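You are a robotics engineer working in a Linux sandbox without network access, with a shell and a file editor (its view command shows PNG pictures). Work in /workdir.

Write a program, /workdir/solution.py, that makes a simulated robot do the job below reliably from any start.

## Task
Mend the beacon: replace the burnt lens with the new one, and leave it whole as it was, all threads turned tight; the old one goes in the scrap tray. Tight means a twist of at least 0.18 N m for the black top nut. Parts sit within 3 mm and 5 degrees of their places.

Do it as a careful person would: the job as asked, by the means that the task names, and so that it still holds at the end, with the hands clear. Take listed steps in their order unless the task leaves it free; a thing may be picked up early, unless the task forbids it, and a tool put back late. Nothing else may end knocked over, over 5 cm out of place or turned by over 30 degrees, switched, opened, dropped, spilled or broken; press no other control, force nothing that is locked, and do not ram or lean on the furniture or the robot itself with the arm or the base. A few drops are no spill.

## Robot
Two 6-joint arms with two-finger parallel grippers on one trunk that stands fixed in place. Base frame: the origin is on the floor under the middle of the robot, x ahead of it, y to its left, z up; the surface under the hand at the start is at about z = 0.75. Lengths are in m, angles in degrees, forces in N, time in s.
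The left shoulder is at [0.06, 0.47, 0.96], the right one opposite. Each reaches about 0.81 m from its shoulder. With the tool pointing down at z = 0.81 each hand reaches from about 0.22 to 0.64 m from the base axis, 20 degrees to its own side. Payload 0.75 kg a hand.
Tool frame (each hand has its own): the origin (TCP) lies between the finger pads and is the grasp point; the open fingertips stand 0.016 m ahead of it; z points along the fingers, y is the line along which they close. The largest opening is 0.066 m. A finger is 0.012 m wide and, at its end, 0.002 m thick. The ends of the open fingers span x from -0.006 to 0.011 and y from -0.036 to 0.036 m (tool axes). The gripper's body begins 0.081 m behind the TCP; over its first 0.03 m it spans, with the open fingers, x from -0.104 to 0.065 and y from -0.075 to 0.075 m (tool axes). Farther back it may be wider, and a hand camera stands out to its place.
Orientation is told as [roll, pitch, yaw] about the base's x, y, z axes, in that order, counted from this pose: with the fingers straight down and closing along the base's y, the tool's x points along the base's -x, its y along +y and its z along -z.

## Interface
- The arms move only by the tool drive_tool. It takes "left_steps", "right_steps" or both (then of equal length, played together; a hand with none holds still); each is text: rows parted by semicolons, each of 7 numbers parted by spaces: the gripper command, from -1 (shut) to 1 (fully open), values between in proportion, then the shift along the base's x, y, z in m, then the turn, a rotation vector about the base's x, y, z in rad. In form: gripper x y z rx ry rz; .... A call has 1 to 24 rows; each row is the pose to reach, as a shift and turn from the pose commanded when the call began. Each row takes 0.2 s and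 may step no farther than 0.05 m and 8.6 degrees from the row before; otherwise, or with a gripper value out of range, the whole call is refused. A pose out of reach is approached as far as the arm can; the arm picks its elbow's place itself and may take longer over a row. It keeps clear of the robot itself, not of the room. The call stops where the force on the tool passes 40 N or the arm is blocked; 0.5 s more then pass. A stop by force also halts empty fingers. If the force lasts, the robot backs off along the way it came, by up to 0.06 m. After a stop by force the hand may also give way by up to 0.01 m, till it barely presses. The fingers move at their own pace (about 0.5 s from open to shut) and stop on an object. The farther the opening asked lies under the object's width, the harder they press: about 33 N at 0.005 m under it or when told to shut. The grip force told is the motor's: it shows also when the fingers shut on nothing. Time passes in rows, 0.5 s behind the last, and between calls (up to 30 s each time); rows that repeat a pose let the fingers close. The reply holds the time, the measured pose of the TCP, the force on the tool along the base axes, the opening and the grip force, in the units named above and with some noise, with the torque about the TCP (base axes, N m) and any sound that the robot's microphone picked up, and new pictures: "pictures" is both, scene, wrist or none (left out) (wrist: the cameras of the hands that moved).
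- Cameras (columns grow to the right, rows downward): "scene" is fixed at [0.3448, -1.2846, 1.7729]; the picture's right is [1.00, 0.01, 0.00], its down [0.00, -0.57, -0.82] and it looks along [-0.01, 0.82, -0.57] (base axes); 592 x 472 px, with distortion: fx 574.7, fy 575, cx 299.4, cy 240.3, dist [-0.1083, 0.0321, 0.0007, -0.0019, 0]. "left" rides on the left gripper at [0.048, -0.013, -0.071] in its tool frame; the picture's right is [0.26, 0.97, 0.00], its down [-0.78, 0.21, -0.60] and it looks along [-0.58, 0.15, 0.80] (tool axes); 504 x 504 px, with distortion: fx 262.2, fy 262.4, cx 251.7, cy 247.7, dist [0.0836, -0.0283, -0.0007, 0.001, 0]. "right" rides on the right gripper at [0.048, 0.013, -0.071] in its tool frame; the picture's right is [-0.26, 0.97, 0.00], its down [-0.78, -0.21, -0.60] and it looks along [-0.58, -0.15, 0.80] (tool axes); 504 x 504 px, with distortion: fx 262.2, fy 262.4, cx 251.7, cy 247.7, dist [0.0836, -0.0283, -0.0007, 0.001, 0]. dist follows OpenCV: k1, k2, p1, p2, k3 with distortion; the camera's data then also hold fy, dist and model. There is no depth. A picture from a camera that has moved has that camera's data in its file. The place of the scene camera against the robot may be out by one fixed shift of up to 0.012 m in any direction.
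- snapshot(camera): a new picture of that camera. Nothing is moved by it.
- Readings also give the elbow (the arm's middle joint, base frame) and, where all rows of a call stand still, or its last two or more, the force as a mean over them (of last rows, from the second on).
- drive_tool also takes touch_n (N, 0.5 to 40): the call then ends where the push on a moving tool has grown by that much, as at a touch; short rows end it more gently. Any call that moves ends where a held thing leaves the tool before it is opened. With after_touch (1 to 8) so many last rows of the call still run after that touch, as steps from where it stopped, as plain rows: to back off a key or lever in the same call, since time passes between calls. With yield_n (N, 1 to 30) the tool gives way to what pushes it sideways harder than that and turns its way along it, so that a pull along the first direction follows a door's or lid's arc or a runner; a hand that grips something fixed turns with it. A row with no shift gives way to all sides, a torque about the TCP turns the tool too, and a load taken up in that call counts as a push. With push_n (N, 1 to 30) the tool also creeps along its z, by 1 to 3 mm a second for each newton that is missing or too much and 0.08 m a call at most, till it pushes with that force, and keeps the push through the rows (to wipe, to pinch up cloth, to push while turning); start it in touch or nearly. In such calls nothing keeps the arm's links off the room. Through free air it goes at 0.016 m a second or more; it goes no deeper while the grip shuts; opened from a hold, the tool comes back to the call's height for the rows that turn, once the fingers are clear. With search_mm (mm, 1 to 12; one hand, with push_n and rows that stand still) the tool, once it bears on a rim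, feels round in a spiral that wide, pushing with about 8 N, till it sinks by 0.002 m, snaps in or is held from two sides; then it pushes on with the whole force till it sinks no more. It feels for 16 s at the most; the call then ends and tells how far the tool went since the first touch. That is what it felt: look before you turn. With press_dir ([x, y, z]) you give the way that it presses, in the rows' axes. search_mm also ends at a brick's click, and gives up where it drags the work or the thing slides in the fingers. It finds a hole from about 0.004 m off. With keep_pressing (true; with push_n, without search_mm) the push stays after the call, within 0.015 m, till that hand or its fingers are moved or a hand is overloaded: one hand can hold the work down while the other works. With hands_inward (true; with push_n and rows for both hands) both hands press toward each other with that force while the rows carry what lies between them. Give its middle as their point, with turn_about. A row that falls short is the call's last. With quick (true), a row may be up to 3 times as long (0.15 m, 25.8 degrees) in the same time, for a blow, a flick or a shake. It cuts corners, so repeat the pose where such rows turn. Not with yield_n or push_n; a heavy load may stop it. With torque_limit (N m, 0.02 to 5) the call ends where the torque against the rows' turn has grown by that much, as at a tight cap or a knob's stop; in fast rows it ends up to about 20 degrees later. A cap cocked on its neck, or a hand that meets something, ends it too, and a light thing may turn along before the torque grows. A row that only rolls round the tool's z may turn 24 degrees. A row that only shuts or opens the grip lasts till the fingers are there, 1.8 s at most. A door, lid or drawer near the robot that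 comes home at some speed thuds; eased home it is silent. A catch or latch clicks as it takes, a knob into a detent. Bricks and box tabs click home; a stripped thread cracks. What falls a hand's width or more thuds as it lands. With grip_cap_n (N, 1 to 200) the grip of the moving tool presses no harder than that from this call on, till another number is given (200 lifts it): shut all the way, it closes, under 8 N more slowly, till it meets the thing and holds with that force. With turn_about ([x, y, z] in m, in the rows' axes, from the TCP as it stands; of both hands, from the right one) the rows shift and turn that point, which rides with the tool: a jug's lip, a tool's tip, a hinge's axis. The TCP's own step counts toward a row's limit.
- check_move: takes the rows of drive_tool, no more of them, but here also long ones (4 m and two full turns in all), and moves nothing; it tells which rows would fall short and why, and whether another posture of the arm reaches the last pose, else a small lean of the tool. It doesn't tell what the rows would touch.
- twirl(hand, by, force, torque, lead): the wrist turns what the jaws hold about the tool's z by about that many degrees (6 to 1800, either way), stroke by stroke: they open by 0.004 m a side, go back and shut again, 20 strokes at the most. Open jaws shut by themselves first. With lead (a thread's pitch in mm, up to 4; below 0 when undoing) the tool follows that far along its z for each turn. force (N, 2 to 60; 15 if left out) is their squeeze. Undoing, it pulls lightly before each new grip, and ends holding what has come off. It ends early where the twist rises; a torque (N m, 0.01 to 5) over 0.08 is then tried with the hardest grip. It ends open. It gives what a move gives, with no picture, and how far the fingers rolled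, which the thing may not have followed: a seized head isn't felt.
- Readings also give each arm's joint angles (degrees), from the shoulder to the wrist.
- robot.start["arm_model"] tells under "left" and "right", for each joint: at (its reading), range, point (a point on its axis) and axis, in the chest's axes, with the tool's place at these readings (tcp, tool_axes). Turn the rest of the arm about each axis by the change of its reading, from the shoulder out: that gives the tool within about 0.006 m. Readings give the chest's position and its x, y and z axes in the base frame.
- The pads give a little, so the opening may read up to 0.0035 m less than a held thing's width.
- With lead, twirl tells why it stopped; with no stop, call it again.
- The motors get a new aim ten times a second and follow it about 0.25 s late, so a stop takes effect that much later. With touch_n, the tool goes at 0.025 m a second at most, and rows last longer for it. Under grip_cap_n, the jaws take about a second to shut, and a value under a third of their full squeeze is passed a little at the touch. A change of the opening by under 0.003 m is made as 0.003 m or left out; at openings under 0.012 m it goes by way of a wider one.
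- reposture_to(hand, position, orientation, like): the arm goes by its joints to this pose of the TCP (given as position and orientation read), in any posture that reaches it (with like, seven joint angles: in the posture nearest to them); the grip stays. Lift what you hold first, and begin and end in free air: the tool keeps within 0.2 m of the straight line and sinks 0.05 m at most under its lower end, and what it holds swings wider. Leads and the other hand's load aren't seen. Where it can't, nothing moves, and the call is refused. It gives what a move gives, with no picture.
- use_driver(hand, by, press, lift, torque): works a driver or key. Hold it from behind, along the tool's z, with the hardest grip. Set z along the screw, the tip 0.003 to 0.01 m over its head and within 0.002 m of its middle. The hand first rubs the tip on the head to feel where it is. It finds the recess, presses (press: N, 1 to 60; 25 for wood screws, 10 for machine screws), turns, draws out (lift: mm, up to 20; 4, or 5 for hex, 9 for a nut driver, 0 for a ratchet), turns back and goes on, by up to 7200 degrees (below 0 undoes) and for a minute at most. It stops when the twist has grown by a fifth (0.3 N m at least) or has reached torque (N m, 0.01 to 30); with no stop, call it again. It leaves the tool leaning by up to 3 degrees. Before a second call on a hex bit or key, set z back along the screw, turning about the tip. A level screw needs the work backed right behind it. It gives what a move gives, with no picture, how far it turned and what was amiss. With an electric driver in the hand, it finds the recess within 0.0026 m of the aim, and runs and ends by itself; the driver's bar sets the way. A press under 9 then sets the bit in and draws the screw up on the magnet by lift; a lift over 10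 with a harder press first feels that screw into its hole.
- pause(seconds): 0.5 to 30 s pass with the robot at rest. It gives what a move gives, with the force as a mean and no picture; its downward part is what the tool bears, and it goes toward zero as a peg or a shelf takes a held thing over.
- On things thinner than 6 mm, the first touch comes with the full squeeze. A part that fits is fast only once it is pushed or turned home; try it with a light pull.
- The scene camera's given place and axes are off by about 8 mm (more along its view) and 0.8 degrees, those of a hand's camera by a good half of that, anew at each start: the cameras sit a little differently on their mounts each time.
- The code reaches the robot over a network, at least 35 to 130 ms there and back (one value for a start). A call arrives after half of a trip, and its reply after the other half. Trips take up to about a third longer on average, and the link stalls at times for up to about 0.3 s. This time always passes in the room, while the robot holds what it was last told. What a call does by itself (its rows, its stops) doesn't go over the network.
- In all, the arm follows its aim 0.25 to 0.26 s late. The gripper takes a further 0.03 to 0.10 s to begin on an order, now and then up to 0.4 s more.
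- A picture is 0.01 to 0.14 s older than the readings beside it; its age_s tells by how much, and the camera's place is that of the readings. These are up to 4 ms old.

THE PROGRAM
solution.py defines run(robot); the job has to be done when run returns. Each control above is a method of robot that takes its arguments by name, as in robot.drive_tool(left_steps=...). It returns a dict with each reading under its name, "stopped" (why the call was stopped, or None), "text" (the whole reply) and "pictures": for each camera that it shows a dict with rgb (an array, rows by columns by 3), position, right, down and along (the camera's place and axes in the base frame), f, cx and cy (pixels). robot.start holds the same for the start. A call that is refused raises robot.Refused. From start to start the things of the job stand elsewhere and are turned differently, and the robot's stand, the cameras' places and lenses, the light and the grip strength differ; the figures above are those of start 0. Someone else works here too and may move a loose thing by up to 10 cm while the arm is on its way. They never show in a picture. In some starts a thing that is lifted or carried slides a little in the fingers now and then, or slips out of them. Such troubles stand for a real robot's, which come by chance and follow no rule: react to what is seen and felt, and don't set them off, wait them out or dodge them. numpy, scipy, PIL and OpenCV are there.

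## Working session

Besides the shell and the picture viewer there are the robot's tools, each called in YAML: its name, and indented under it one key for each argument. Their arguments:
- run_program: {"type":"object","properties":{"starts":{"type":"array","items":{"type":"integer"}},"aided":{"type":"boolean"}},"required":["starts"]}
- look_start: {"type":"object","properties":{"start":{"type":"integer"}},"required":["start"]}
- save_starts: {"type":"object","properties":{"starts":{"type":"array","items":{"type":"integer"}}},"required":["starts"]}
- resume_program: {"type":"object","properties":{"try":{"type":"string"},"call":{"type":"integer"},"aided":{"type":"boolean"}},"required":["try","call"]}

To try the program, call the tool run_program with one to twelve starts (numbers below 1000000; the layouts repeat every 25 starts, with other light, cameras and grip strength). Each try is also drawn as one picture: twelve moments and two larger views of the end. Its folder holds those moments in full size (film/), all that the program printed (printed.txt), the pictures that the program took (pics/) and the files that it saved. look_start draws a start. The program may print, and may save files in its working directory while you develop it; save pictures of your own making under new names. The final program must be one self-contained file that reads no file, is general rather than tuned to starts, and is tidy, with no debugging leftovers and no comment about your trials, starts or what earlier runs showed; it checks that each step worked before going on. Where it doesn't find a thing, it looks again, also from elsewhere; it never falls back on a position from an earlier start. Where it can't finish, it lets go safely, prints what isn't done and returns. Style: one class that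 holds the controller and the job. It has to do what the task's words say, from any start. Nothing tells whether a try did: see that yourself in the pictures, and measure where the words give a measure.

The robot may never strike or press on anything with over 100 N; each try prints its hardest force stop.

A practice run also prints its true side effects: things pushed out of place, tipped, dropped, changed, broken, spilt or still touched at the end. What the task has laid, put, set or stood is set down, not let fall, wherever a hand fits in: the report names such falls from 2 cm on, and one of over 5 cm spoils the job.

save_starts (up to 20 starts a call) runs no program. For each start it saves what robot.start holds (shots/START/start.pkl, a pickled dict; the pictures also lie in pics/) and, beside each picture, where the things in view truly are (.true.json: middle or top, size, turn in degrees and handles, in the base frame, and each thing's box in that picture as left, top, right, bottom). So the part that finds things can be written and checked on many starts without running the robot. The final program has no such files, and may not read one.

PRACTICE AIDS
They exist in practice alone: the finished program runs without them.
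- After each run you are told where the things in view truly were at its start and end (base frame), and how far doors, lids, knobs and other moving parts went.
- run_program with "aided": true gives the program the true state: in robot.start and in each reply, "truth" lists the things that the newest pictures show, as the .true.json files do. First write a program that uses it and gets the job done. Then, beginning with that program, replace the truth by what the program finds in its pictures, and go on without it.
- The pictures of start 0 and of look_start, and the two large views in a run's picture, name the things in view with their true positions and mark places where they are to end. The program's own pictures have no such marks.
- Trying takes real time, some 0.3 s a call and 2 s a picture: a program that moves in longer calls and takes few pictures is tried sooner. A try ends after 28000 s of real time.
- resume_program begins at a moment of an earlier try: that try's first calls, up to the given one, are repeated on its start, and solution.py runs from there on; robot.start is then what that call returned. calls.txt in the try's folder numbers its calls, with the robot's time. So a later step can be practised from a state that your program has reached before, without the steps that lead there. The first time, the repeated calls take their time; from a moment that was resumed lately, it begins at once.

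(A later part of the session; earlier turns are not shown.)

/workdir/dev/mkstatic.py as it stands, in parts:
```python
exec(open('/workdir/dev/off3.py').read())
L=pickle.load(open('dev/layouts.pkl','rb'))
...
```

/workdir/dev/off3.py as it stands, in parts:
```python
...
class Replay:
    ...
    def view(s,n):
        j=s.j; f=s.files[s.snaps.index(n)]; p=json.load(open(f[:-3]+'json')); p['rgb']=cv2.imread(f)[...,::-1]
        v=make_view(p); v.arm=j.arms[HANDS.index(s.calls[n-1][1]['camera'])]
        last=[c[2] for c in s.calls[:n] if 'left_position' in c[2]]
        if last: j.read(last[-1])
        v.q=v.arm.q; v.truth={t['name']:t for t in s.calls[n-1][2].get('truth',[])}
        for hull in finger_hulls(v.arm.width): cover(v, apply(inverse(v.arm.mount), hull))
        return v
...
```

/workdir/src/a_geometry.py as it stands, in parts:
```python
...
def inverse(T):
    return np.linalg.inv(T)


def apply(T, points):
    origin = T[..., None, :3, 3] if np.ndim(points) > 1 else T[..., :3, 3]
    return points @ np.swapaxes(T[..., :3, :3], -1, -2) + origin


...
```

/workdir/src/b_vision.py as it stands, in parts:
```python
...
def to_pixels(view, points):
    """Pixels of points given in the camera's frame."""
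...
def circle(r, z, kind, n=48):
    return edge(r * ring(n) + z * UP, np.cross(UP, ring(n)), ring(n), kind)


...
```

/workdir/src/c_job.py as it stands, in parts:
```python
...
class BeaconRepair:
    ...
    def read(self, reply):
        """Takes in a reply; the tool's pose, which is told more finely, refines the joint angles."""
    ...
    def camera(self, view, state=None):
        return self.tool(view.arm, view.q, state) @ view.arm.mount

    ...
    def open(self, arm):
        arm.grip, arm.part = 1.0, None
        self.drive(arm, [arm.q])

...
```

```bash
cd /workdir; awk '$1>=64 && $1<=135' runs/026_start35/dev.txt | grep "travel(" | sed -E 's/ +/ /g; s/-> None.*//' | cut -c1-80 | head -30; ls runs/026_start35/pics | sed -n 1,400p | grep png | sed -n 20,48p | tr '\n' ' '; cat dev/off3.py; tail -1 runs/026_start35/dev.txt
```

```text
 65 162 travel(right, [ 210 -330 1070] h57 l6) 
 66 164 travel(left, [282 245 962] h-47 l14) 
 68 171 travel(left, [243 127 962] h21 l14) 
 71 181 travel(left, [407 251 962] h-116 l14) 
 73 187 travel(left, [ 210 330 1070] h-57 l6) 
 74 192 travel(right, [315 53 964] h65 l14) 
 76 196 travel(right, [ 246 -74 1021] h30 l11) 
 78 201 travel(right, [ 450 -198 991] h52 l23) 
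 80 203 travel(right, [ 392 -318 1021] h27 l11) 
 82 208 travel(right, [ 331 -378 1021] h85 l11) 
 84 213 travel(right, [ 210 -330 1070] h57 l6) 
 85 217 travel(left, [ 244 73 1019] h-30 l11) 
 87 222 travel(left, [448 198 988] h-52 l23) 
 89 226 travel(left, [ 375 281 1019] h-9 l11) 
 91 231 travel(left, [ 291 373 1019] h-68 l11) 
 95 237 travel(left, [282 245 962] h-47 l14) 
 97 243 travel(left, [243 127 962] h21 l14) 
 100 254 travel(left, [407 251 962] h-116 l14) 
 102 259 travel(left, [ 210 330 1070] h-57 l6) 
 103 264 travel(right, [315 53 964] h65 l14) 
 105 268 travel(right, [ 246 -74 1021] h30 l11) 
 107 273 travel(right, [ 450 -198 991] h52 l23) 
 109 276 travel(right, [ 392 -318 1021] h27 l11) 
 111 280 travel(right, [ 331 -378 1021] h85 l11) 
 113 285 travel(right, [ 210 -330 1070] h57 l6) 
 114 289 travel(left, [ 244 73 1019] h-30 l11) 
 116 294 travel(left, [448 198 988] h-52 l23) 
 118 298 travel(left, [ 375 281 1019] h-9 l11) 
 120 303 travel(left, [ 291 373 1019] h-68 l11) 
 124 309 travel(left, [282 245 962] h-47 l14) 
075_left.png 079_right.png 081_right.png 084_right.png 088_left.png 090_left.png 094_left.png 098_right.png 100_right.png 103_right.png 105_right.png 107_right.png 111_left.png 113_left.png 116_left.png 118_left.png 122_left.png 125_left.png 128_left.png 132_right.png 134_right.png 137_right.png 139_right.png 141_right.png 145_left.png 147_left.png 149_left.png 151_left.png 156_left.png import sys,pickle,os,glob,json
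exec(''.join(open('/workdir/src/'+f).read() for f in ('a_geometry.py','b_vision.py','c_job.py')))
np.set_printoptions(suppress=True, precision=2, linewidth=200)
def mm(x): return np.asarray(x) * ([1e3] * 3 + [57.3] * 3)[:len(x)]
class Replay:
    "views of an earlier dev run, with the final calibration"
    def __init__(s,run):
        s.dir=glob.glob(f'/workdir/runs/{run}')[0]; s.calls=pickle.load(open(s.dir+'/calls.pkl','rb'))
        s.j=BeaconRepair.__new__(BeaconRepair); s.j.__dict__.update(pickle.load(open(s.dir+'/job.pkl','rb')))
        s.snaps=[i+1 for i,c in enumerate(s.calls) if c[0]=='snapshot']
        s.files=sorted(f for f in glob.glob(s.dir+'/pics/*.png') if not os.path.basename(f).startswith('000'))
    def view(s,n):
        j=s.j; f=s.files[s.snaps.index(n)]; p=json.load(open(f[:-3]+'json')); p['rgb']=cv2.imread(f)[...,::-1]
        v=make_view(p); v.arm=j.arms[HANDS.index(s.calls[n-1][1]['camera'])]
        last=[c[2] for c in s.calls[:n] if 'left_position' in c[2]]
        if last: j.read(last[-1])
        v.q=v.arm.q; v.truth={t['name']:t for t in s.calls[n-1][2].get('truth',[])}
        for hull in finger_hulls(v.arm.width): cover(v, apply(inverse(v.arm.mount), hull))
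        return v
def chroma(v):
    image=v.image; r, g, b = np.moveaxis(image, -1, 0)
    warm = (r > 1.3 * b) & (r < 2.6 * b) & (g > 1.1 * b) & (r > 1.05 * g) & (r < 1.7 * g) & (g > 50)
    wood = np.median(image[warm], 0); r, g, b = np.moveaxis(np.log((image + 6) / (wood + 6)), -1, 0)
    return np.stack([r - g, g - b, (r + g + b) / 3],-1)
def overlay(view, fits, name='/workdir/v/m.jpg', k=2):
    im = cv2.resize((255 * (view.image.clip(0, 255) / 255.) ** .75).astype(np.uint8), None, fx=k, fy=k, interpolation=cv2.INTER_CUBIC)
    for f in fits:
        if f is None or not hasattr(f, 'edges'): continue
        for a, g in zip(to_pixels(view, apply(f.T, f.edges[:, :3])), f.good):
            cv2.circle(im, tuple(np.round((a + .5) * k - .5).astype(int)), 1, (0, 255, 255) if g else (255, 0, 255), -1)
    cv2.imwrite(name, im[..., ::-1])
 630  1087  END mishaps {'the beacon slipped out of the fingers': 2, "the new lens isn't to be seen": 2, 'the new lens slipped out of the fingers': 1} corner [205.0 355.0] [] cpu 74
```

```bash
cd /workdir; cat > /tmp/r2.py <<'E'
exec(open('/workdir/dev/off3.py').read())
r=Replay('026_start35'); j=r.j; ims=[]
for n in [n for n in r.snaps if 64<n<93]:
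    v=r.view(n); px=to_pixels(v,apply(inverse(j.camera(v)),np.array([.206,-.008,.766])))
    im=v.image.clip(0,255).astype(np.uint8).copy(); im[v.blind]//=2; cv2.circle(im,tuple(int(x) for x in px),30,(0,255,255),2); cv2.putText(im,str(n),(5,25),0,1,(0,255,255),2); ims.append(cv2.resize(im,None,fx=.6,fy=.6))
cv2.imwrite('/tmp/m.png',np.vstack([np.hstack(ims[i:i+4]) for i in (0,4,8)])[...,::-1])
E
python3 /tmp/r2.py
```

```text
(no output)
```

View /tmp/m.png

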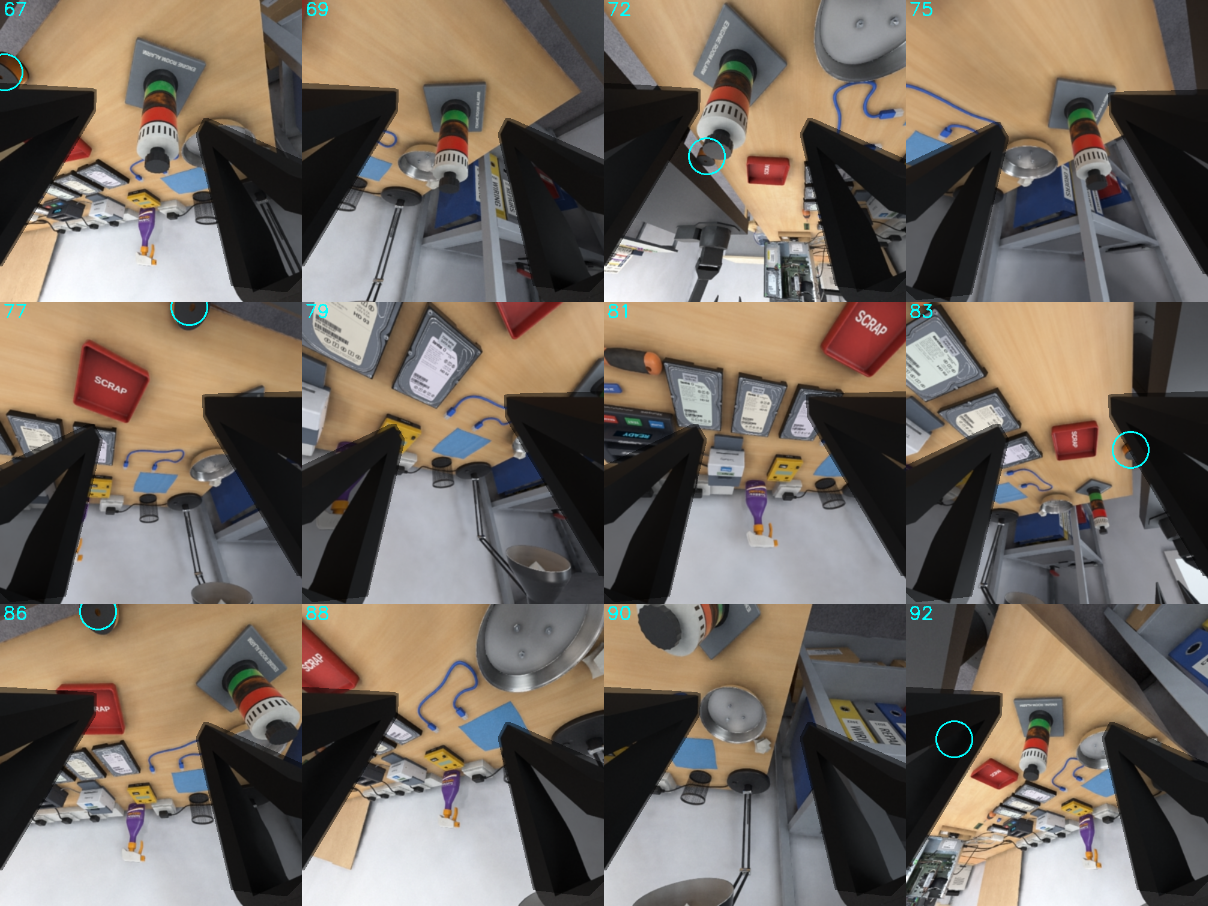

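```bash
cd /workdir && ls && ls runs | tail -15 && wc -l src/*.py && grep -n "def " src/c_job.py
```

```text
__pycache__
build.sh
dev
pics
runs
shots
solution.py
src
start0
summ.py
v
025_start4
025_start6
025_start8
026_start15
026_start17
026_start19
026_start20
026_start21
026_start24
026_start25
026_start26
026_start27
026_start34
026_start35
026_start40
  150 src/a_geometry.py
  341 src/b_vision.py
 1020 src/c_job.py
 1511 total
5:def upright(position):
9:def rest_pose(side):
13:def holding(name, lean):
19:def middle_of(name, place):
23:def centred(name, rotation, middle):
27:def flipped(name, place):
31:def aligned(rotation, axis):
36:def settled(name, place):
45:def hull_of(radius, height):
49:def hand_spheres():
57:def distance_to(solid, points):
65:def distance_to_wall(dish, points):
71:def cell(points):
76:def penalty(value, fine, least):
80:def cheapest(cost):
84:def require(condition, trouble):
90:    def __init__(self, robot):
106:    def make_arm(self, hand):
122:    def read(self, reply):
134:    def tool(self, arm, q=None, state=None):
139:    def joints_for(self, arm, goal):
143:    def camera(self, view, state=None):
146:    def beacon(self, state=None):
150:    def on_rod(self, height):
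153:    def at_rod(self, place):
156:    def facing_beacon(self, T):
159:    def seat(self, name):
164:    def load(self, arm):
167:    def azimuth(self, arm, point):
172:    def give(self, arm, q):
179:    def anchor(self, arm):
186:    def drive(self, arm, track, **options):
211:    def between(self, arm, start, end, t):
217:    def line(self, arm, start, end, pace):
223:    def move(self, arm, goal, pace=0.015, **options):
226:    def rise(self, arm, height, pace=0.015, **options):
229:    def reach(self, arm, goal, pace=0.015, **options):
238:    def aim(self, arm, point, target):
246:    def open(self, arm):
250:    def shut(self, arm, name, force):
255:    def lower(self, arm, floor):
268:    def solids(self, arm):
283:    def strain(self, arm, q, loaded=False):
304:    def rate(self, arm, poses):
309:    def travel(self, arm, goal):
311:        def corners(T, scatter):
317:        def leg_cost(start, end):
339:    def rest(self, arm):
344:    def grips(self, arm, places, held):
359:    def spots(self, room, clear):
370:    def berths(self):
377:    def parking(self, name, origin, goal):
389:    def look(self, arm):
403:    def calibrate_camera(self, arm, view):
413:    def view_of(self, arm, target, swing=0.0, lean=0.25, distance=0.26):
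424:    def nearest_arms(self, point):
427:    def search(self, hint):
436:    def locate(self, view, name, seen, expected):
446:    def confirm(self, view, name, place, span):
453:    def study(self, name, middle):
465:    def study_nut(self, middle):
479:    def is_on_rod(self, view, name, within):
484:    def shows(self, view, place, radius, colour):
490:    def sight_beacon(self, view):
497:    def learn(self, view, seen):
499:        def miss(state):
520:    def chart(self, view):
532:    def vote(self, votes):
540:    def spot(self, view, name, where=True):
548:    def lose(self, name, hint):
555:    def find_beacon(self, views=()):
574:    def find(self, name):
597:    def survey(self):
621:    def face_beacon(self, arm, T):
632:    def shift(self, name, to_tray=False, park=False):
662:    def tray_floor(self):
665:    def in_tray(self, name):
668:    def pick(self, arm, name, place, T):
705:    def close_in(self, arm, goal):
709:    def lift_clear(self, arm):
716:    def bearing(self, arm, place, above):
720:    def set_down(self, arm, places, costs, ground):
745:    def let_go(self, arm):
753:    def thread(self, arm):
768:    def feel_for_rod(self, arm, offset):
780:    def put_aside(self, arm):
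791:    def carry_beacon(self, targets, costs):
832:    def plan_strokes(self):
848:    def swing_of(self, stroke):
852:    def wind(self, stroke, swing, pace=0.36, **options):
865:    def regrip(self, stroke, swing, force):
879:    def unscrew(self):
887:    def tighten(self):
917:    def looks_whole(self, swing):
922:    def check(self):
935:    def step(self):
973:    def recover(self):
979:    def leave(self):
990:    def undone(self):
997:    def attempt(self, action):
1007:    def run(self):
1019:def run(robot):
```

```bash
cd /workdir && sed -n 1,460p src/c_job.py
```

```text
# ---- what the planner works with

def upright(position):
    return pose(position=position)


def rest_pose(side):
    return pose(tool_rotation(-side, 0.1), [0.21, 0.33 * side, 1.07])


def holding(name, lean):
    """A part's pose in the frame of a tool that grips it with this lean against its axis."""
    R, height = tool_rotation(0, lean).T, GRIP_HEIGHT[name] if np.cos(lean) > -0.5 else HEIGHT[name] / 2
    return pose(R, PAD * [name != "nut", 1, 1] - height * R[:, 2])


def middle_of(name, place):
    return apply(place, HEIGHT[name] / 2 * UP)


def centred(name, rotation, middle):
    return pose(rotation, middle - HEIGHT[name] / 2 * rotation[..., 2])


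def flipped(name, place):
    return place @ pose(pitched(np.pi), HEIGHT[name] * UP)


def aligned(rotation, axis):
    """The rotation, tilted a little so that its z lies along axis."""
    return turn(np.cross(rotation[:3, 2], axis)) @ rotation[:3, :3]


def settled(name, place):
    """A measured pose, less the tilt that is only noise. Of the parts, only the nut has a top and a bottom."""
    if place[2, 2] < -0.3 and name != "nut":
        place = flipped(name, place)
    axis = place[:3, 2]
    true = np.sign(axis[2]) * UP if abs(axis[2]) > 0.993 else unit(axis * [1, 1, 0]) if abs(axis[2]) < 0.2 else axis
    return centred(name, aligned(place, true), middle_of(name, place))


def hull_of(radius, height):
    return np.vstack([radius * ring(24), radius * ring(24) + height * UP])


def hand_spheres():
    """The open hand as rows of centre (tool frame) and radius."""
    fingers = [tip + t * (root - tip) for hull in finger_hulls(OPEN) for tip, root in zip(hull[[0, 1, 2, 0]], hull[3:])
               for t in (0, 0.12, 0.26, 0.42, 0.6, 0.85, 1.2)]
    body = grid([-0.08, -0.04, 0, 0.04], [-0.05, 0, 0.05], [-0.106], [0.025])
    return np.vstack([np.c_[fingers, np.zeros(len(fingers))], body, [0.05, 0, -0.085, 0.022], [0, 0, -0.15, 0.05]])


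def distance_to(solid, points):
    """A solid is a pose and, in its frame, a square's half width, a radius around that, and its lower and upper end."""
    T, half, radius, low, high = solid
    x, y, z = np.moveaxis(apply(inverse(T), points), -1, 0)
    side = np.hypot((abs(x) - half).clip(0), (abs(y) - half).clip(0)) - radius
    return np.hypot(side.clip(0), np.maximum(low - z, z - high).clip(0))


def distance_to_wall(dish, points):
    depth = dish[2, 3] + HEIGHT["dish"] - points[..., 2]
    wall = RADIUS["dish"] - DISH_FLARE * depth.clip(0)
    return np.hypot(length(points[..., :2] - dish[:2, 3]) - wall, np.minimum(depth, 0))


def cell(points):
    x, y = (np.moveaxis(points[..., :2] - [MAP_X[0], MAP_Y[0]], -1, 0) / CELL).round().astype(int)
    return x.clip(0, len(MAP_X) - 1), y.clip(0, len(MAP_Y) - 1)


def penalty(value, fine, least):
    return ((fine - value) / (fine - least)).clip(0, 2) ** 2 + BARRED * (value < least)


def cheapest(cost):
    return np.unravel_index(cost.argmin(), cost.shape)


def require(condition, trouble):
    if not condition:
        raise RuntimeError(trouble)


class BeaconRepair:
    def __init__(self, robot):
        self.robot, self.random = robot, np.random.default_rng(0)
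        self.arms = [self.make_arm(hand) for hand in HANDS]
        self.read(robot.start)
        # For each arm six joint offsets and a shift of its foot; then the beacon's x, y, z and turn.
        spread = np.r_[np.radians([1.2, 1.0, 1.2, 3.0, 2.5, 3.0]), 0.004, 0.004, 0.003]
        self.state, self.covariance = np.zeros(22), np.diag(np.r_[spread, spread, np.zeros(4)] ** 2)
        self.stack, self.unscrewed, self.tight, self.cocked = list(BROKEN), 0.0, False, False
        self.places = {name: upright([0.4, 0.0, TABLE]) for name in ("new", "tray")}
        self.missing, self.home, self.dish, self.failed_grips = {"beacon", "new", "tray"}, None, None, []
        self.votes = np.zeros((len(MAP_X), len(MAP_Y)))
        self.vote(self.votes)
        self.surveyed, self.checked, self.troubles = False, False, Counter()

    # ---- readings and the calibrated arms

    def make_arm(self, hand):
        start, first = self.robot.start, 9 * HANDS.index(hand)
        model, chest = start["arm_model"][hand], np.array(start["chest position"])
        points = chest + np.array(model["point"])[JOINTS]
        T = pose(np.transpose(model["tool_axes"]), chest + model["tcp"])
        links = length(np.diff([points[1], points[2], points[4], T[:3, 3]], axis=0))
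        arm = SimpleNamespace(hand=hand, side=np.sign(points[1, 1]), shoulder=points[1], errors=slice(first, first + 9),
                              links=np.array([0, *links[:2], 0, links[2], 0]), grip=1.0, part=None, held=None,
                              origin=None, resting=True, mounts=[])
        q = arm.sighted = backward(arm, T)
        arm.signs = np.sign((chain(arm, q)[1] * np.array(model["axis"])[JOINTS]).sum(1))
        arm.zero = q - arm.signs * np.radians(model["at"])[JOINTS]
        arm.limits = np.sort(arm.signs * np.radians(np.add(model["range"], [2, -2]))[JOINTS].T + arm.zero, 0)
        arm.mount = inverse(forward(arm, q)) @ make_view(start["pictures"][hand]).T
        return arm

    def read(self, reply):
        """Takes in a reply; the tool's pose, which is told more finely, refines the joint angles."""
        for arm in self.arms:
            told = {key[len(arm.hand) + 1:]: value for key, value in reply.items() if key.startswith(arm.hand)}
            q = arm.signs * np.radians(told["joint angles"])[JOINTS] + arm.zero
            rotation = Rotation.from_euler("xyz", told["orientation"], degrees=True).as_matrix() @ TOOL_DOWN
            weight = np.array([20, 20, 20, 4, 4, 4])
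            miss, J = weight * gap(pose(rotation, told["position"]), forward(arm, q)), weight[:, None] * motions(arm, q)
            arm.q, arm.angles = q + np.linalg.solve(J.T @ J + np.eye(6), J.T @ miss), list(told["joint angles"])
            arm.width, arm.push, arm.twist = told["width"], told["contact_force"][2], told["torque"][2]
        return reply

    def tool(self, arm, q=None, state=None):
        """Where the tool truly is at the joint readings q."""
        errors = (self.state if state is None else state)[arm.errors]
        return shifted(forward(arm, (arm.q if q is None else q) + errors[:6]), errors[6:])

    def joints_for(self, arm, goal):
        errors = self.state[arm.errors]
        return backward(arm, shifted(goal, -errors[6:])) - errors[:6]

    def camera(self, view, state=None):
        return self.tool(view.arm, view.q, state) @ view.arm.mount

    def beacon(self, state=None):
        state = self.state if state is None else state
        return pose(yawed(state[21]), state[18:21])

    def on_rod(self, height):
        return upright(self.state[18:21] + height * UP)

    def at_rod(self, place):
        return length(place[:2, 3] - self.state[18:20]) < 0.02

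    def facing_beacon(self, T):
        return pose(T[..., :3, :3], self.state[18:21] - 0.225 * T[..., :3, 2])

    def seat(self, name):
        """The height in the beacon at which a part sits, or will sit."""
        below = self.stack[:self.stack.index(name)] if name in self.stack else self.stack
        return seat_height(below) + (name == "nut") * PITCH * np.clip(self.unscrewed, 0, THREAD_TURNS)

    def load(self, arm):
        return self.tool(arm) @ arm.held

    def azimuth(self, arm, point):
        return np.arctan2(*(point - arm.shoulder)[1::-1])

    # ---- moving

    def give(self, arm, q):
        """How far each joint sags under the weight it bears, and how far friction holds it back."""
        T, axes, points = chain(arm, q)
        wrist, tip = ((np.cross(UP, point - points) * axes).sum(1) for point in (points[4], T[:3, 3]))
        sag = -np.radians(0.7) * wrist - (SOFTNESS + np.radians(3.3) * (arm.part == "beacon")) * tip
        return sag, DEAD_BAND + np.minimum(0.62 * abs(sag), 0.02) * np.eye(6)[1]

    def anchor(self, arm):
        """Commands the pose that the arm is in; rows count from the commanded pose, which a stop leaves unknown."""
        arm.command = forward(arm, arm.q + self.give(arm, arm.q)[0])
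        angles = Rotation.from_matrix(arm.command[:3, :3] @ TOOL_DOWN).as_euler("xyz", degrees=True)
        self.read(self.robot.reposture_to(hand=arm.hand, position=arm.command[:3, 3].tolist(),
                                          orientation=angles.tolist(), like=arm.angles))

    def drive(self, arm, track, **options):
        """Sends the joints along track, each led by its sag and friction. Tells why it stopped, if it did."""
        for first in range(0, len(track), 24):
            last, aims, lead = arm.q, [], backward(arm, arm.command) - arm.q
            slack = lead - self.give(arm, arm.q)[0]
            for q in np.clip(track[first:first + 24], *arm.limits):
                way = np.sign(q - last) * (abs(q - last) > 2e-4)
                last = np.where(way != 0, q, last)
                sag, band = self.give(arm, last)
                slack = np.where(way != 0, way * np.clip(way * slack, 0.9 * band, band + 0.005), slack)
                lead = lead + np.clip(slack + sag - lead, -0.04, 0.04)
                aims.append(forward(arm, last + lead))
            rows = ";".join(" ".join(f"{v:.6f}" for v in (arm.grip, *gap(aim, arm.command))) for aim in aims)
            stopped = self.read(self.robot.drive_tool(**{f"{arm.hand}_steps": rows}, **options))["stopped"]
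            arm.command = aims[-1]
            if stopped or "push_n" in options:
                self.anchor(arm)
            if arm.part and arm.width < 1.3 * RADIUS[arm.part]:
                name, arm.part = arm.part, None
                self.lose(name, self.load(arm)[:3, 3])
                raise RuntimeError(f"the {TITLE[name]} slipped out of the fingers")
            if stopped:
                return stopped
        return None

    def between(self, arm, start, end, t):
        """Joint angles at the fractions t of the tool's straight way between two postures."""
        start, end, t = start[..., None, :], end[..., None, :], t[:, None]
        a, b = (self.tool(arm, q)[..., :3, 3] for q in (start, end))
        return self.joints_for(arm, pose(self.tool(arm, start + t * (end - start))[..., :3, :3], a + t * (b - a)))

    def line(self, arm, start, end, pace):
        way = gap(self.tool(arm, end), self.tool(arm, start))
        rows = int(1.5 * max(length(way[:3]) / pace, length(way[3:]) / 0.1, length(end - start) / 0.12)) + 1
        t = np.linspace(0, 1, rows + 1)[1:]
        return self.between(arm, start, end, t * t * (3 - 2 * t))

    def move(self, arm, goal, pace=0.015, **options):
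        return self.drive(arm, self.line(arm, arm.q, self.joints_for(arm, goal), pace), **options)

    def rise(self, arm, height, pace=0.015, **options):
        return self.move(arm, shifted(self.tool(arm), height * UP), pace, **options)

    def reach(self, arm, goal, pace=0.015, **options):
        """Goes straight to goal and makes up for what the soft joints leave out."""
        for _ in range(3):
            require(not self.move(arm, goal, pace, **options), "the hand met something")
            miss = gap(goal, self.tool(arm))[:3]
            if length(miss) < 0.002:
                return
        require(length(miss * [0.5, 0.5, 1]) < 0.005, "the hand didn't get to its place")

    def aim(self, arm, point, target):
        """Swings a point (tool frame) over target with the wrist alone, whose joints make the finest steps."""
        for _ in range(6):
            miss, J = jacobian(lambda q: (apply(self.tool(arm, q), point) - target)[:2], arm.q)
            if length(miss) < 0.0005:
                return
            self.drive(arm, [arm.q - np.r_[0, 0, 0, 0.85 * np.linalg.solve(J[:, 3:5], miss).clip(-0.03, 0.03), 0]])

    def open(self, arm):
        arm.grip, arm.part = 1.0, None
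        self.drive(arm, [arm.q])

    def shut(self, arm, name, force):
        arm.grip = -1.0
        self.drive(arm, [arm.q] * 3, grip_cap_n=force)
        return abs(arm.width + 0.0015 - 2 * RADIUS[name]) < 0.004

    def lower(self, arm, floor):
        """Lowers the load till it stands on something, and tells how far above the height floor that is."""
        height = self.load(arm)[2, 3] - floor
        for force in (4, 4, 8, 8, 14):
            goal = min(height, 0) - 0.006
            stopped = self.rise(arm, goal - height, 0.003, touch_n=force)
            height = self.load(arm)[2, 3] - floor
            if (stopped or height > goal + 0.003) and height < 0.0005 * force:
                break
        return height

    # ---- planning

    def solids(self, arm):
        """What the hand keeps clear of. A lamp hangs over the back of the table and a shelf stands at its left end."""
        beacon, top = self.beacon(), seat_height(self.stack[:4])
        doubt = min(0.1, 0.01 + 2 * np.sqrt(self.covariance[18, 18])) * ("beacon" in self.missing)
        front, side = self.corner
        return [(upright(TABLE * UP), 2, 0, -1, 0), (upright([PLATFORM_FRONT - 1, 0, 0]), 1, 0, 0, PLATFORM_TOP),
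                (upright([front + LAMP_BACK + 1, 0, 0]), 1, 0, LAMP_LOW, 2),
                (upright([front + HOOK_BACK + 1, side + SHELF_GAP + 1, 0]), 1, 0, HOOK_LOW, 2),
                (upright([front + SHELF_BACK + 1, side + SHELF_GAP + 1, 0]), 1, 0, 0, 2),
                (rest_pose(-arm.side) @ upright([-0.02, 0, 0]), 0, 0.1, -0.25, 0.016),
                (beacon, PLATE_HALF, 0, -0.03, PLATE_TOP), (beacon, 0, LENS_R + doubt, 0, top),
                (beacon, 0, NUT_R + doubt, 0, ROD_TOP + 0.018 * ("nut" in self.stack) + min(doubt, 0.03)),
                *[(place, 0, RADIUS[name], 0, HEIGHT[name]) for name, place in self.places.items()
                  if name != "tray" and name not in self.missing]]

    def strain(self, arm, q, loaded=False):
        """What postures cost: little with joints and hand well clear, BARRED or more where they are out of bounds."""
        spare = np.minimum(q - arm.limits[0], arm.limits[1] - q).min(-1)
        cost = (penalty(spare, 0.25, 0.03) + 2 * penalty(q[..., 2], 0.75, 0.33) + penalty(q[..., 4], 0.6, 0.25)
                + penalty(-abs(q[..., 3]), -0.5, -1.8) + 0.05 * q[..., 5] ** 2)
        possible, spheres, errors = cost < BARRED, HAND_SPHERES, self.state[arm.errors]
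        if loaded:
            size = np.hypot(RADIUS[arm.part], HEIGHT[arm.part] / 2)
            spheres = np.vstack([spheres, np.r_[middle_of(arm.part, arm.held), size]])
        T, _, joints = chain(arm, q[possible] + errors[:6])
        forearm = joints[:, 4:5] + np.array([[0], [0.3], [0.6]]) * (joints[:, 2:3] - joints[:, 4:5])
        points = np.concatenate([apply(T, spheres[:, :3]), forearm], 1) + errors[6:]
        radii = np.r_[spheres[:, 3], 0.05, 0.045, 0.045]
        near = sum(2 * penalty((distance_to(solid, points) - radii).min(1), 0.02, 0.002) for solid in self.solids(arm))
        if self.dish is not None:
            near += 25 * (1 - (distance_to_wall(self.dish, points) - radii).min(1) / 0.014).clip(0, 1.2) ** 2
        over_clutter = (1 - (self.space[cell(points)] - radii) / 0.015).clip(0, 1)
        low = ((TABLE + 0.07 + radii - points[..., 2]) / 0.04).clip(0, 1) ** 2
        cost[possible] += near + (over_clutter * low) @ (0.1 + 300 * radii)
        return cost

    def rate(self, arm, poses):
        """The strain of tool poses; once a trouble recurs, chance has a say, so that the choice changes."""
        cost = self.strain(arm, self.joints_for(arm, poses))
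        return cost + 0.3 * (max(self.troubles.values(), default=1) - 1) * self.random.random(cost.shape)

    def travel(self, arm, goal):
        """Takes the best way to goal by two corners, each above or drawn back from an end. The other arm makes room."""
        def corners(T, scatter):
            back, height = grid([0, 0.07, 0.15], [0, 0.9, 0.97, 1.03]).T[..., None]
            homeward = unit(np.array([0, 0.2 * arm.side, T[2, 3]]) - T[:3, 3])
            shift = back * homeward + (height - T[2, 3]).clip(0) * UP
            return self.joints_for(arm, shifted(T, shift + self.random.normal(0, scatter, shift.shape)))

        def leg_cost(start, end):
            strain = self.strain(arm, self.between(arm, start, end, np.linspace(0, 1, 17)[1:]), bool(arm.part))
            far = length((self.tool(arm, end) - self.tool(arm, start))[..., :3, 3]) + 0.02 * length(end - start)
            return far * (1 + strain.mean(-1)) + BARRED * (strain.max(-1) > worst)

        for other in self.arms:
            if other is not arm:
                self.rest(other)
        worst = self.strain(arm, arm.q[None], bool(arm.part))[0] + BARRED / 2
        end, least, stops = self.joints_for(arm, goal), BARRED, None
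        for scatter in (0, 0.02, 0.04, 0.04, 0.07, 0.07, 0.1, 0.1):
            first, second = corners(self.tool(arm), scatter), corners(goal, scatter)
            cost = leg_cost(arm.q, first)[:, None] + leg_cost(first[:, None], second) + leg_cost(second, end)
            if cost.min() < least:
                least, stops = cost.min(), [arm.q, first[cheapest(cost)[0]], second[cheapest(cost)[1]], end]
            if least < 1 + 10 * scatter:
                break
        require(stops, "there is no clear way for the hand")
        arm.resting = False
        legs = [self.line(arm, a, b, 0.035) for a, b in zip(stops, stops[1:]) if length(b - a) > 1e-3]
        require(not self.drive(arm, np.vstack(legs or [end])), "the hand met something on its way")

    def rest(self, arm):
        if not arm.resting:
            self.travel(arm, rest_pose(arm.side))
            arm.resting = True

    def grips(self, arm, places, held):
        """For each place and heading, the tool's pose with a part so held standing there, and what that costs."""
        T = places[:, None] @ pose(yawed(HEADINGS)) @ inverse(held)
        lean = np.arccos(np.clip(-T[..., 2, 2], -1, 1))
        cost, steep = np.full(lean.shape, BARRED), T[lean < 1]
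        if self.at_rod(places[0]):
            lift = self.state[20] + CLEAR + 0.03 - steep[:, 2:3, 3]
            ways, askew = [shifted(steep, lift * UP), self.facing_beacon(steep)], 6 * lean ** 2 + 15 * lean ** 4
        else:
            ways, askew = [shifted(steep, HOVER * UP), steep @ upright(-HOVER * UP)], 1.5 * lean ** 2
        cost[lean < 1] = self.rate(arm, np.array([steep, *ways])).sum(0)
        for failed in self.failed_grips:
            cost += 8 * (length((T - failed)[..., :3, 3]) < 0.03) * (T[..., :3, 1] @ failed[:3, 1]) ** 8
        return T, cost + askew

    def spots(self, room, clear):
        """Places on the table with this much room around them, clear of the beacon and the loose things."""
        spots = grid(MAP_X[::4], MAP_Y[::4], [TABLE])
        free = self.room[cell(spots)] > room
        for axis in (self.state[18:20], self.state[18:20] if self.home is None else self.home):
            free &= length(spots[:, :2] - axis) > clear
        for name in self.places.keys() - self.missing:
            free &= length((spots - middle_of(name, self.places[name]))[:, :2]) > room + 0.02 + RADIUS[name]
        require(free.any(), "there is no room on the table")
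        return spots[free]

    def berths(self):
        """Places where the beacon can stand aside."""
        self.vote(100 * (distance_to((self.beacon(), PLATE_HALF, 0.02, -1, 1), CELLS) == 0))
        spots = self.spots(0.06, 0.12)
        plate = grid(*[np.linspace(-PLATE_HALF, PLATE_HALF, 7)] * 2, [0]) @ yawed(-self.state[21])
        return spots, penalty(self.room[cell(spots[:, None] + plate)].min(1), 0.025, 0.004)

    def parking(self, name, origin, goal):
        """Some places where a part may stand or lie on its way from origin to goal, and what each costs."""
        spots = self.spots(0.033, 0.11)
        room, cost = self.room[cell(spots)], 3 * (length(spots - origin) + length(spots - goal))
        cost += penalty(room, 0.07, 0.033) + 8 * ((room < 0.04) | (length(spots - self.state[18:21]) < 0.125))
        order = np.argsort(cost)
        keep = np.r_[order[:30], self.random.permutation(order[30:])[:50]]
        lying = centred(name, yawed(HEADINGS[::2]) @ pitched(np.pi / 2), spots[keep[::4], None] + RADIUS[name] * UP)
        return np.vstack([upright(spots[keep]), *lying]), np.r_[cost[keep], np.repeat(cost[keep[::4]] + 3, 8)]

    # ---- looking

    def look(self, arm):
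        view = make_view(self.robot.snapshot(camera=arm.hand)["pictures"][arm.hand])
        view.arm, view.q = arm, arm.q
        if len(arm.mounts) < 3:
            self.calibrate_camera(arm, view)
        for hull in finger_hulls(arm.width):
            cover(view, apply(inverse(arm.mount), hull))
        if arm.part:
            seen = follow(view, arm.part, inverse(arm.mount) @ arm.held)
            if seen.score > 0.6:
                arm.held = arm.mount @ seen.T
            cover(view, apply(inverse(arm.mount) @ arm.held, hull_of(RADIUS[arm.part], HEIGHT[arm.part])))
        return view

    def calibrate_camera(self, arm, view):
        """Finds how the camera sits on its mount from the outline of the fingers."""
        edges, T = finger_outline(arm.width), inverse(forward(arm, arm.q)) @ view.T
        across, deep = np.arange(-0.012, 0.0121, 0.001), np.arange(-0.021, 0.0211, 0.0015)
        shift = best_shift(view, inverse(T), edges[edges[:, 2] > -0.01], grid(across, across, deep) @ T[:3, :3])
        arm.mounts.append(fit(view, lambda eye: edges, shifted(inverse(T), shift), [0.004] * 3 + [0.005] * 3))
        best = max(arm.mounts, key=lambda mount: mount.score)
        if best.score > 0.7:
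            arm.mount = inverse(best.T)

    def view_of(self, arm, target, swing=0.0, lean=0.25, distance=0.26):
        """Looks at target as nearly from that side, with that lean and from that far as the arm well can."""
        swings, leans, distances = grid(swing + np.arange(-1.2, 1.3, 0.3), lean + np.arange(-0.2, 0.7, 0.2),
                                        distance + np.arange(-0.06, 0.2, 0.06)).T
        R = tool_rotation(self.azimuth(arm, target) + swings, leans)
        T = pose(R, target - R @ arm.mount[:3, 3] - distances[:, None] * (R @ GAZE))
        cost = self.rate(arm, T) + 2 * (swings - swing) ** 2 + 2 * abs(leans - lean) + 10 * abs(distances - distance)
        if cost.min() < BARRED:
            self.travel(arm, T[cost.argmin()])
        return self.look(arm)

    def nearest_arms(self, point):
        return sorted(self.arms, key=lambda arm: length(point - arm.shoulder))

    def search(self, hint):
        """Views of the place hinted at from several sides, then of the whole table."""
        near, far = self.nearest_arms(hint)
        for arm, swing in ((near, 0), (near, 1.2), (near, -1.2), (far, 0)):
            yield self.view_of(arm, hint, swing, distance=0.32)
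        for arm in (far, near):
            for x, y, swing in ((0.35, 0.0, 0.5), (0.55, 0.05, -0.5), (0.5, 0.25, 0.0), (0.33, 0.25, -0.8)):
                yield self.view_of(arm, np.array([x, y * arm.side, TABLE]), swing * arm.side, 0.2, 0.38)

    def locate(self, view, name, seen, expected):
        """The pose that a fit stands for. Only a drum's outline tells its distance and tilt well."""
        eye, place = self.camera(view)[:3, 3], settled(name, self.camera(view) @ seen.T)
        rotation, middle = place[:3, :3], middle_of(name, place)
        height = max(middle[2], TABLE + HEIGHT[name] / 2 - 0.003)
        if RADIUS[name] != LENS_R:
            rotation = aligned(place, UP) if name == "tray" else expected[:3, :3]
            height = middle_of(name, expected)[2]
        return centred(name, rotation, eye + (middle - eye) * (height - eye[2]) / (middle[2] - eye[2]))

    def confirm(self, view, name, place, span):
        """The pose of a thing that shows within span pixels of where it is expected, or None."""
        seen = measure(view, name, self.stack, inverse(self.camera(view)) @ place, span)
        if seen.score > 0.6 and likeness(view, name, self.stack, seen.T[None])[0] > 0.45:
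            return self.locate(view, name, seen, place)
        return None

    def study(self, name, middle):
        """Takes a closer look at what seems to be a missing thing. Tells its pose, or None."""
        if name == "nut":
            return self.study_nut(middle)
        for swing in (0, 0.9, -0.9):
            view = self.view_of(self.nearest_arms(middle)[0], middle, swing, 0.4, 0.17 + 2 * RADIUS[name])
            self.chart(view)
            found = self.spot(view, name, length((CELLS - middle)[:, :2]) < 0.04)
```

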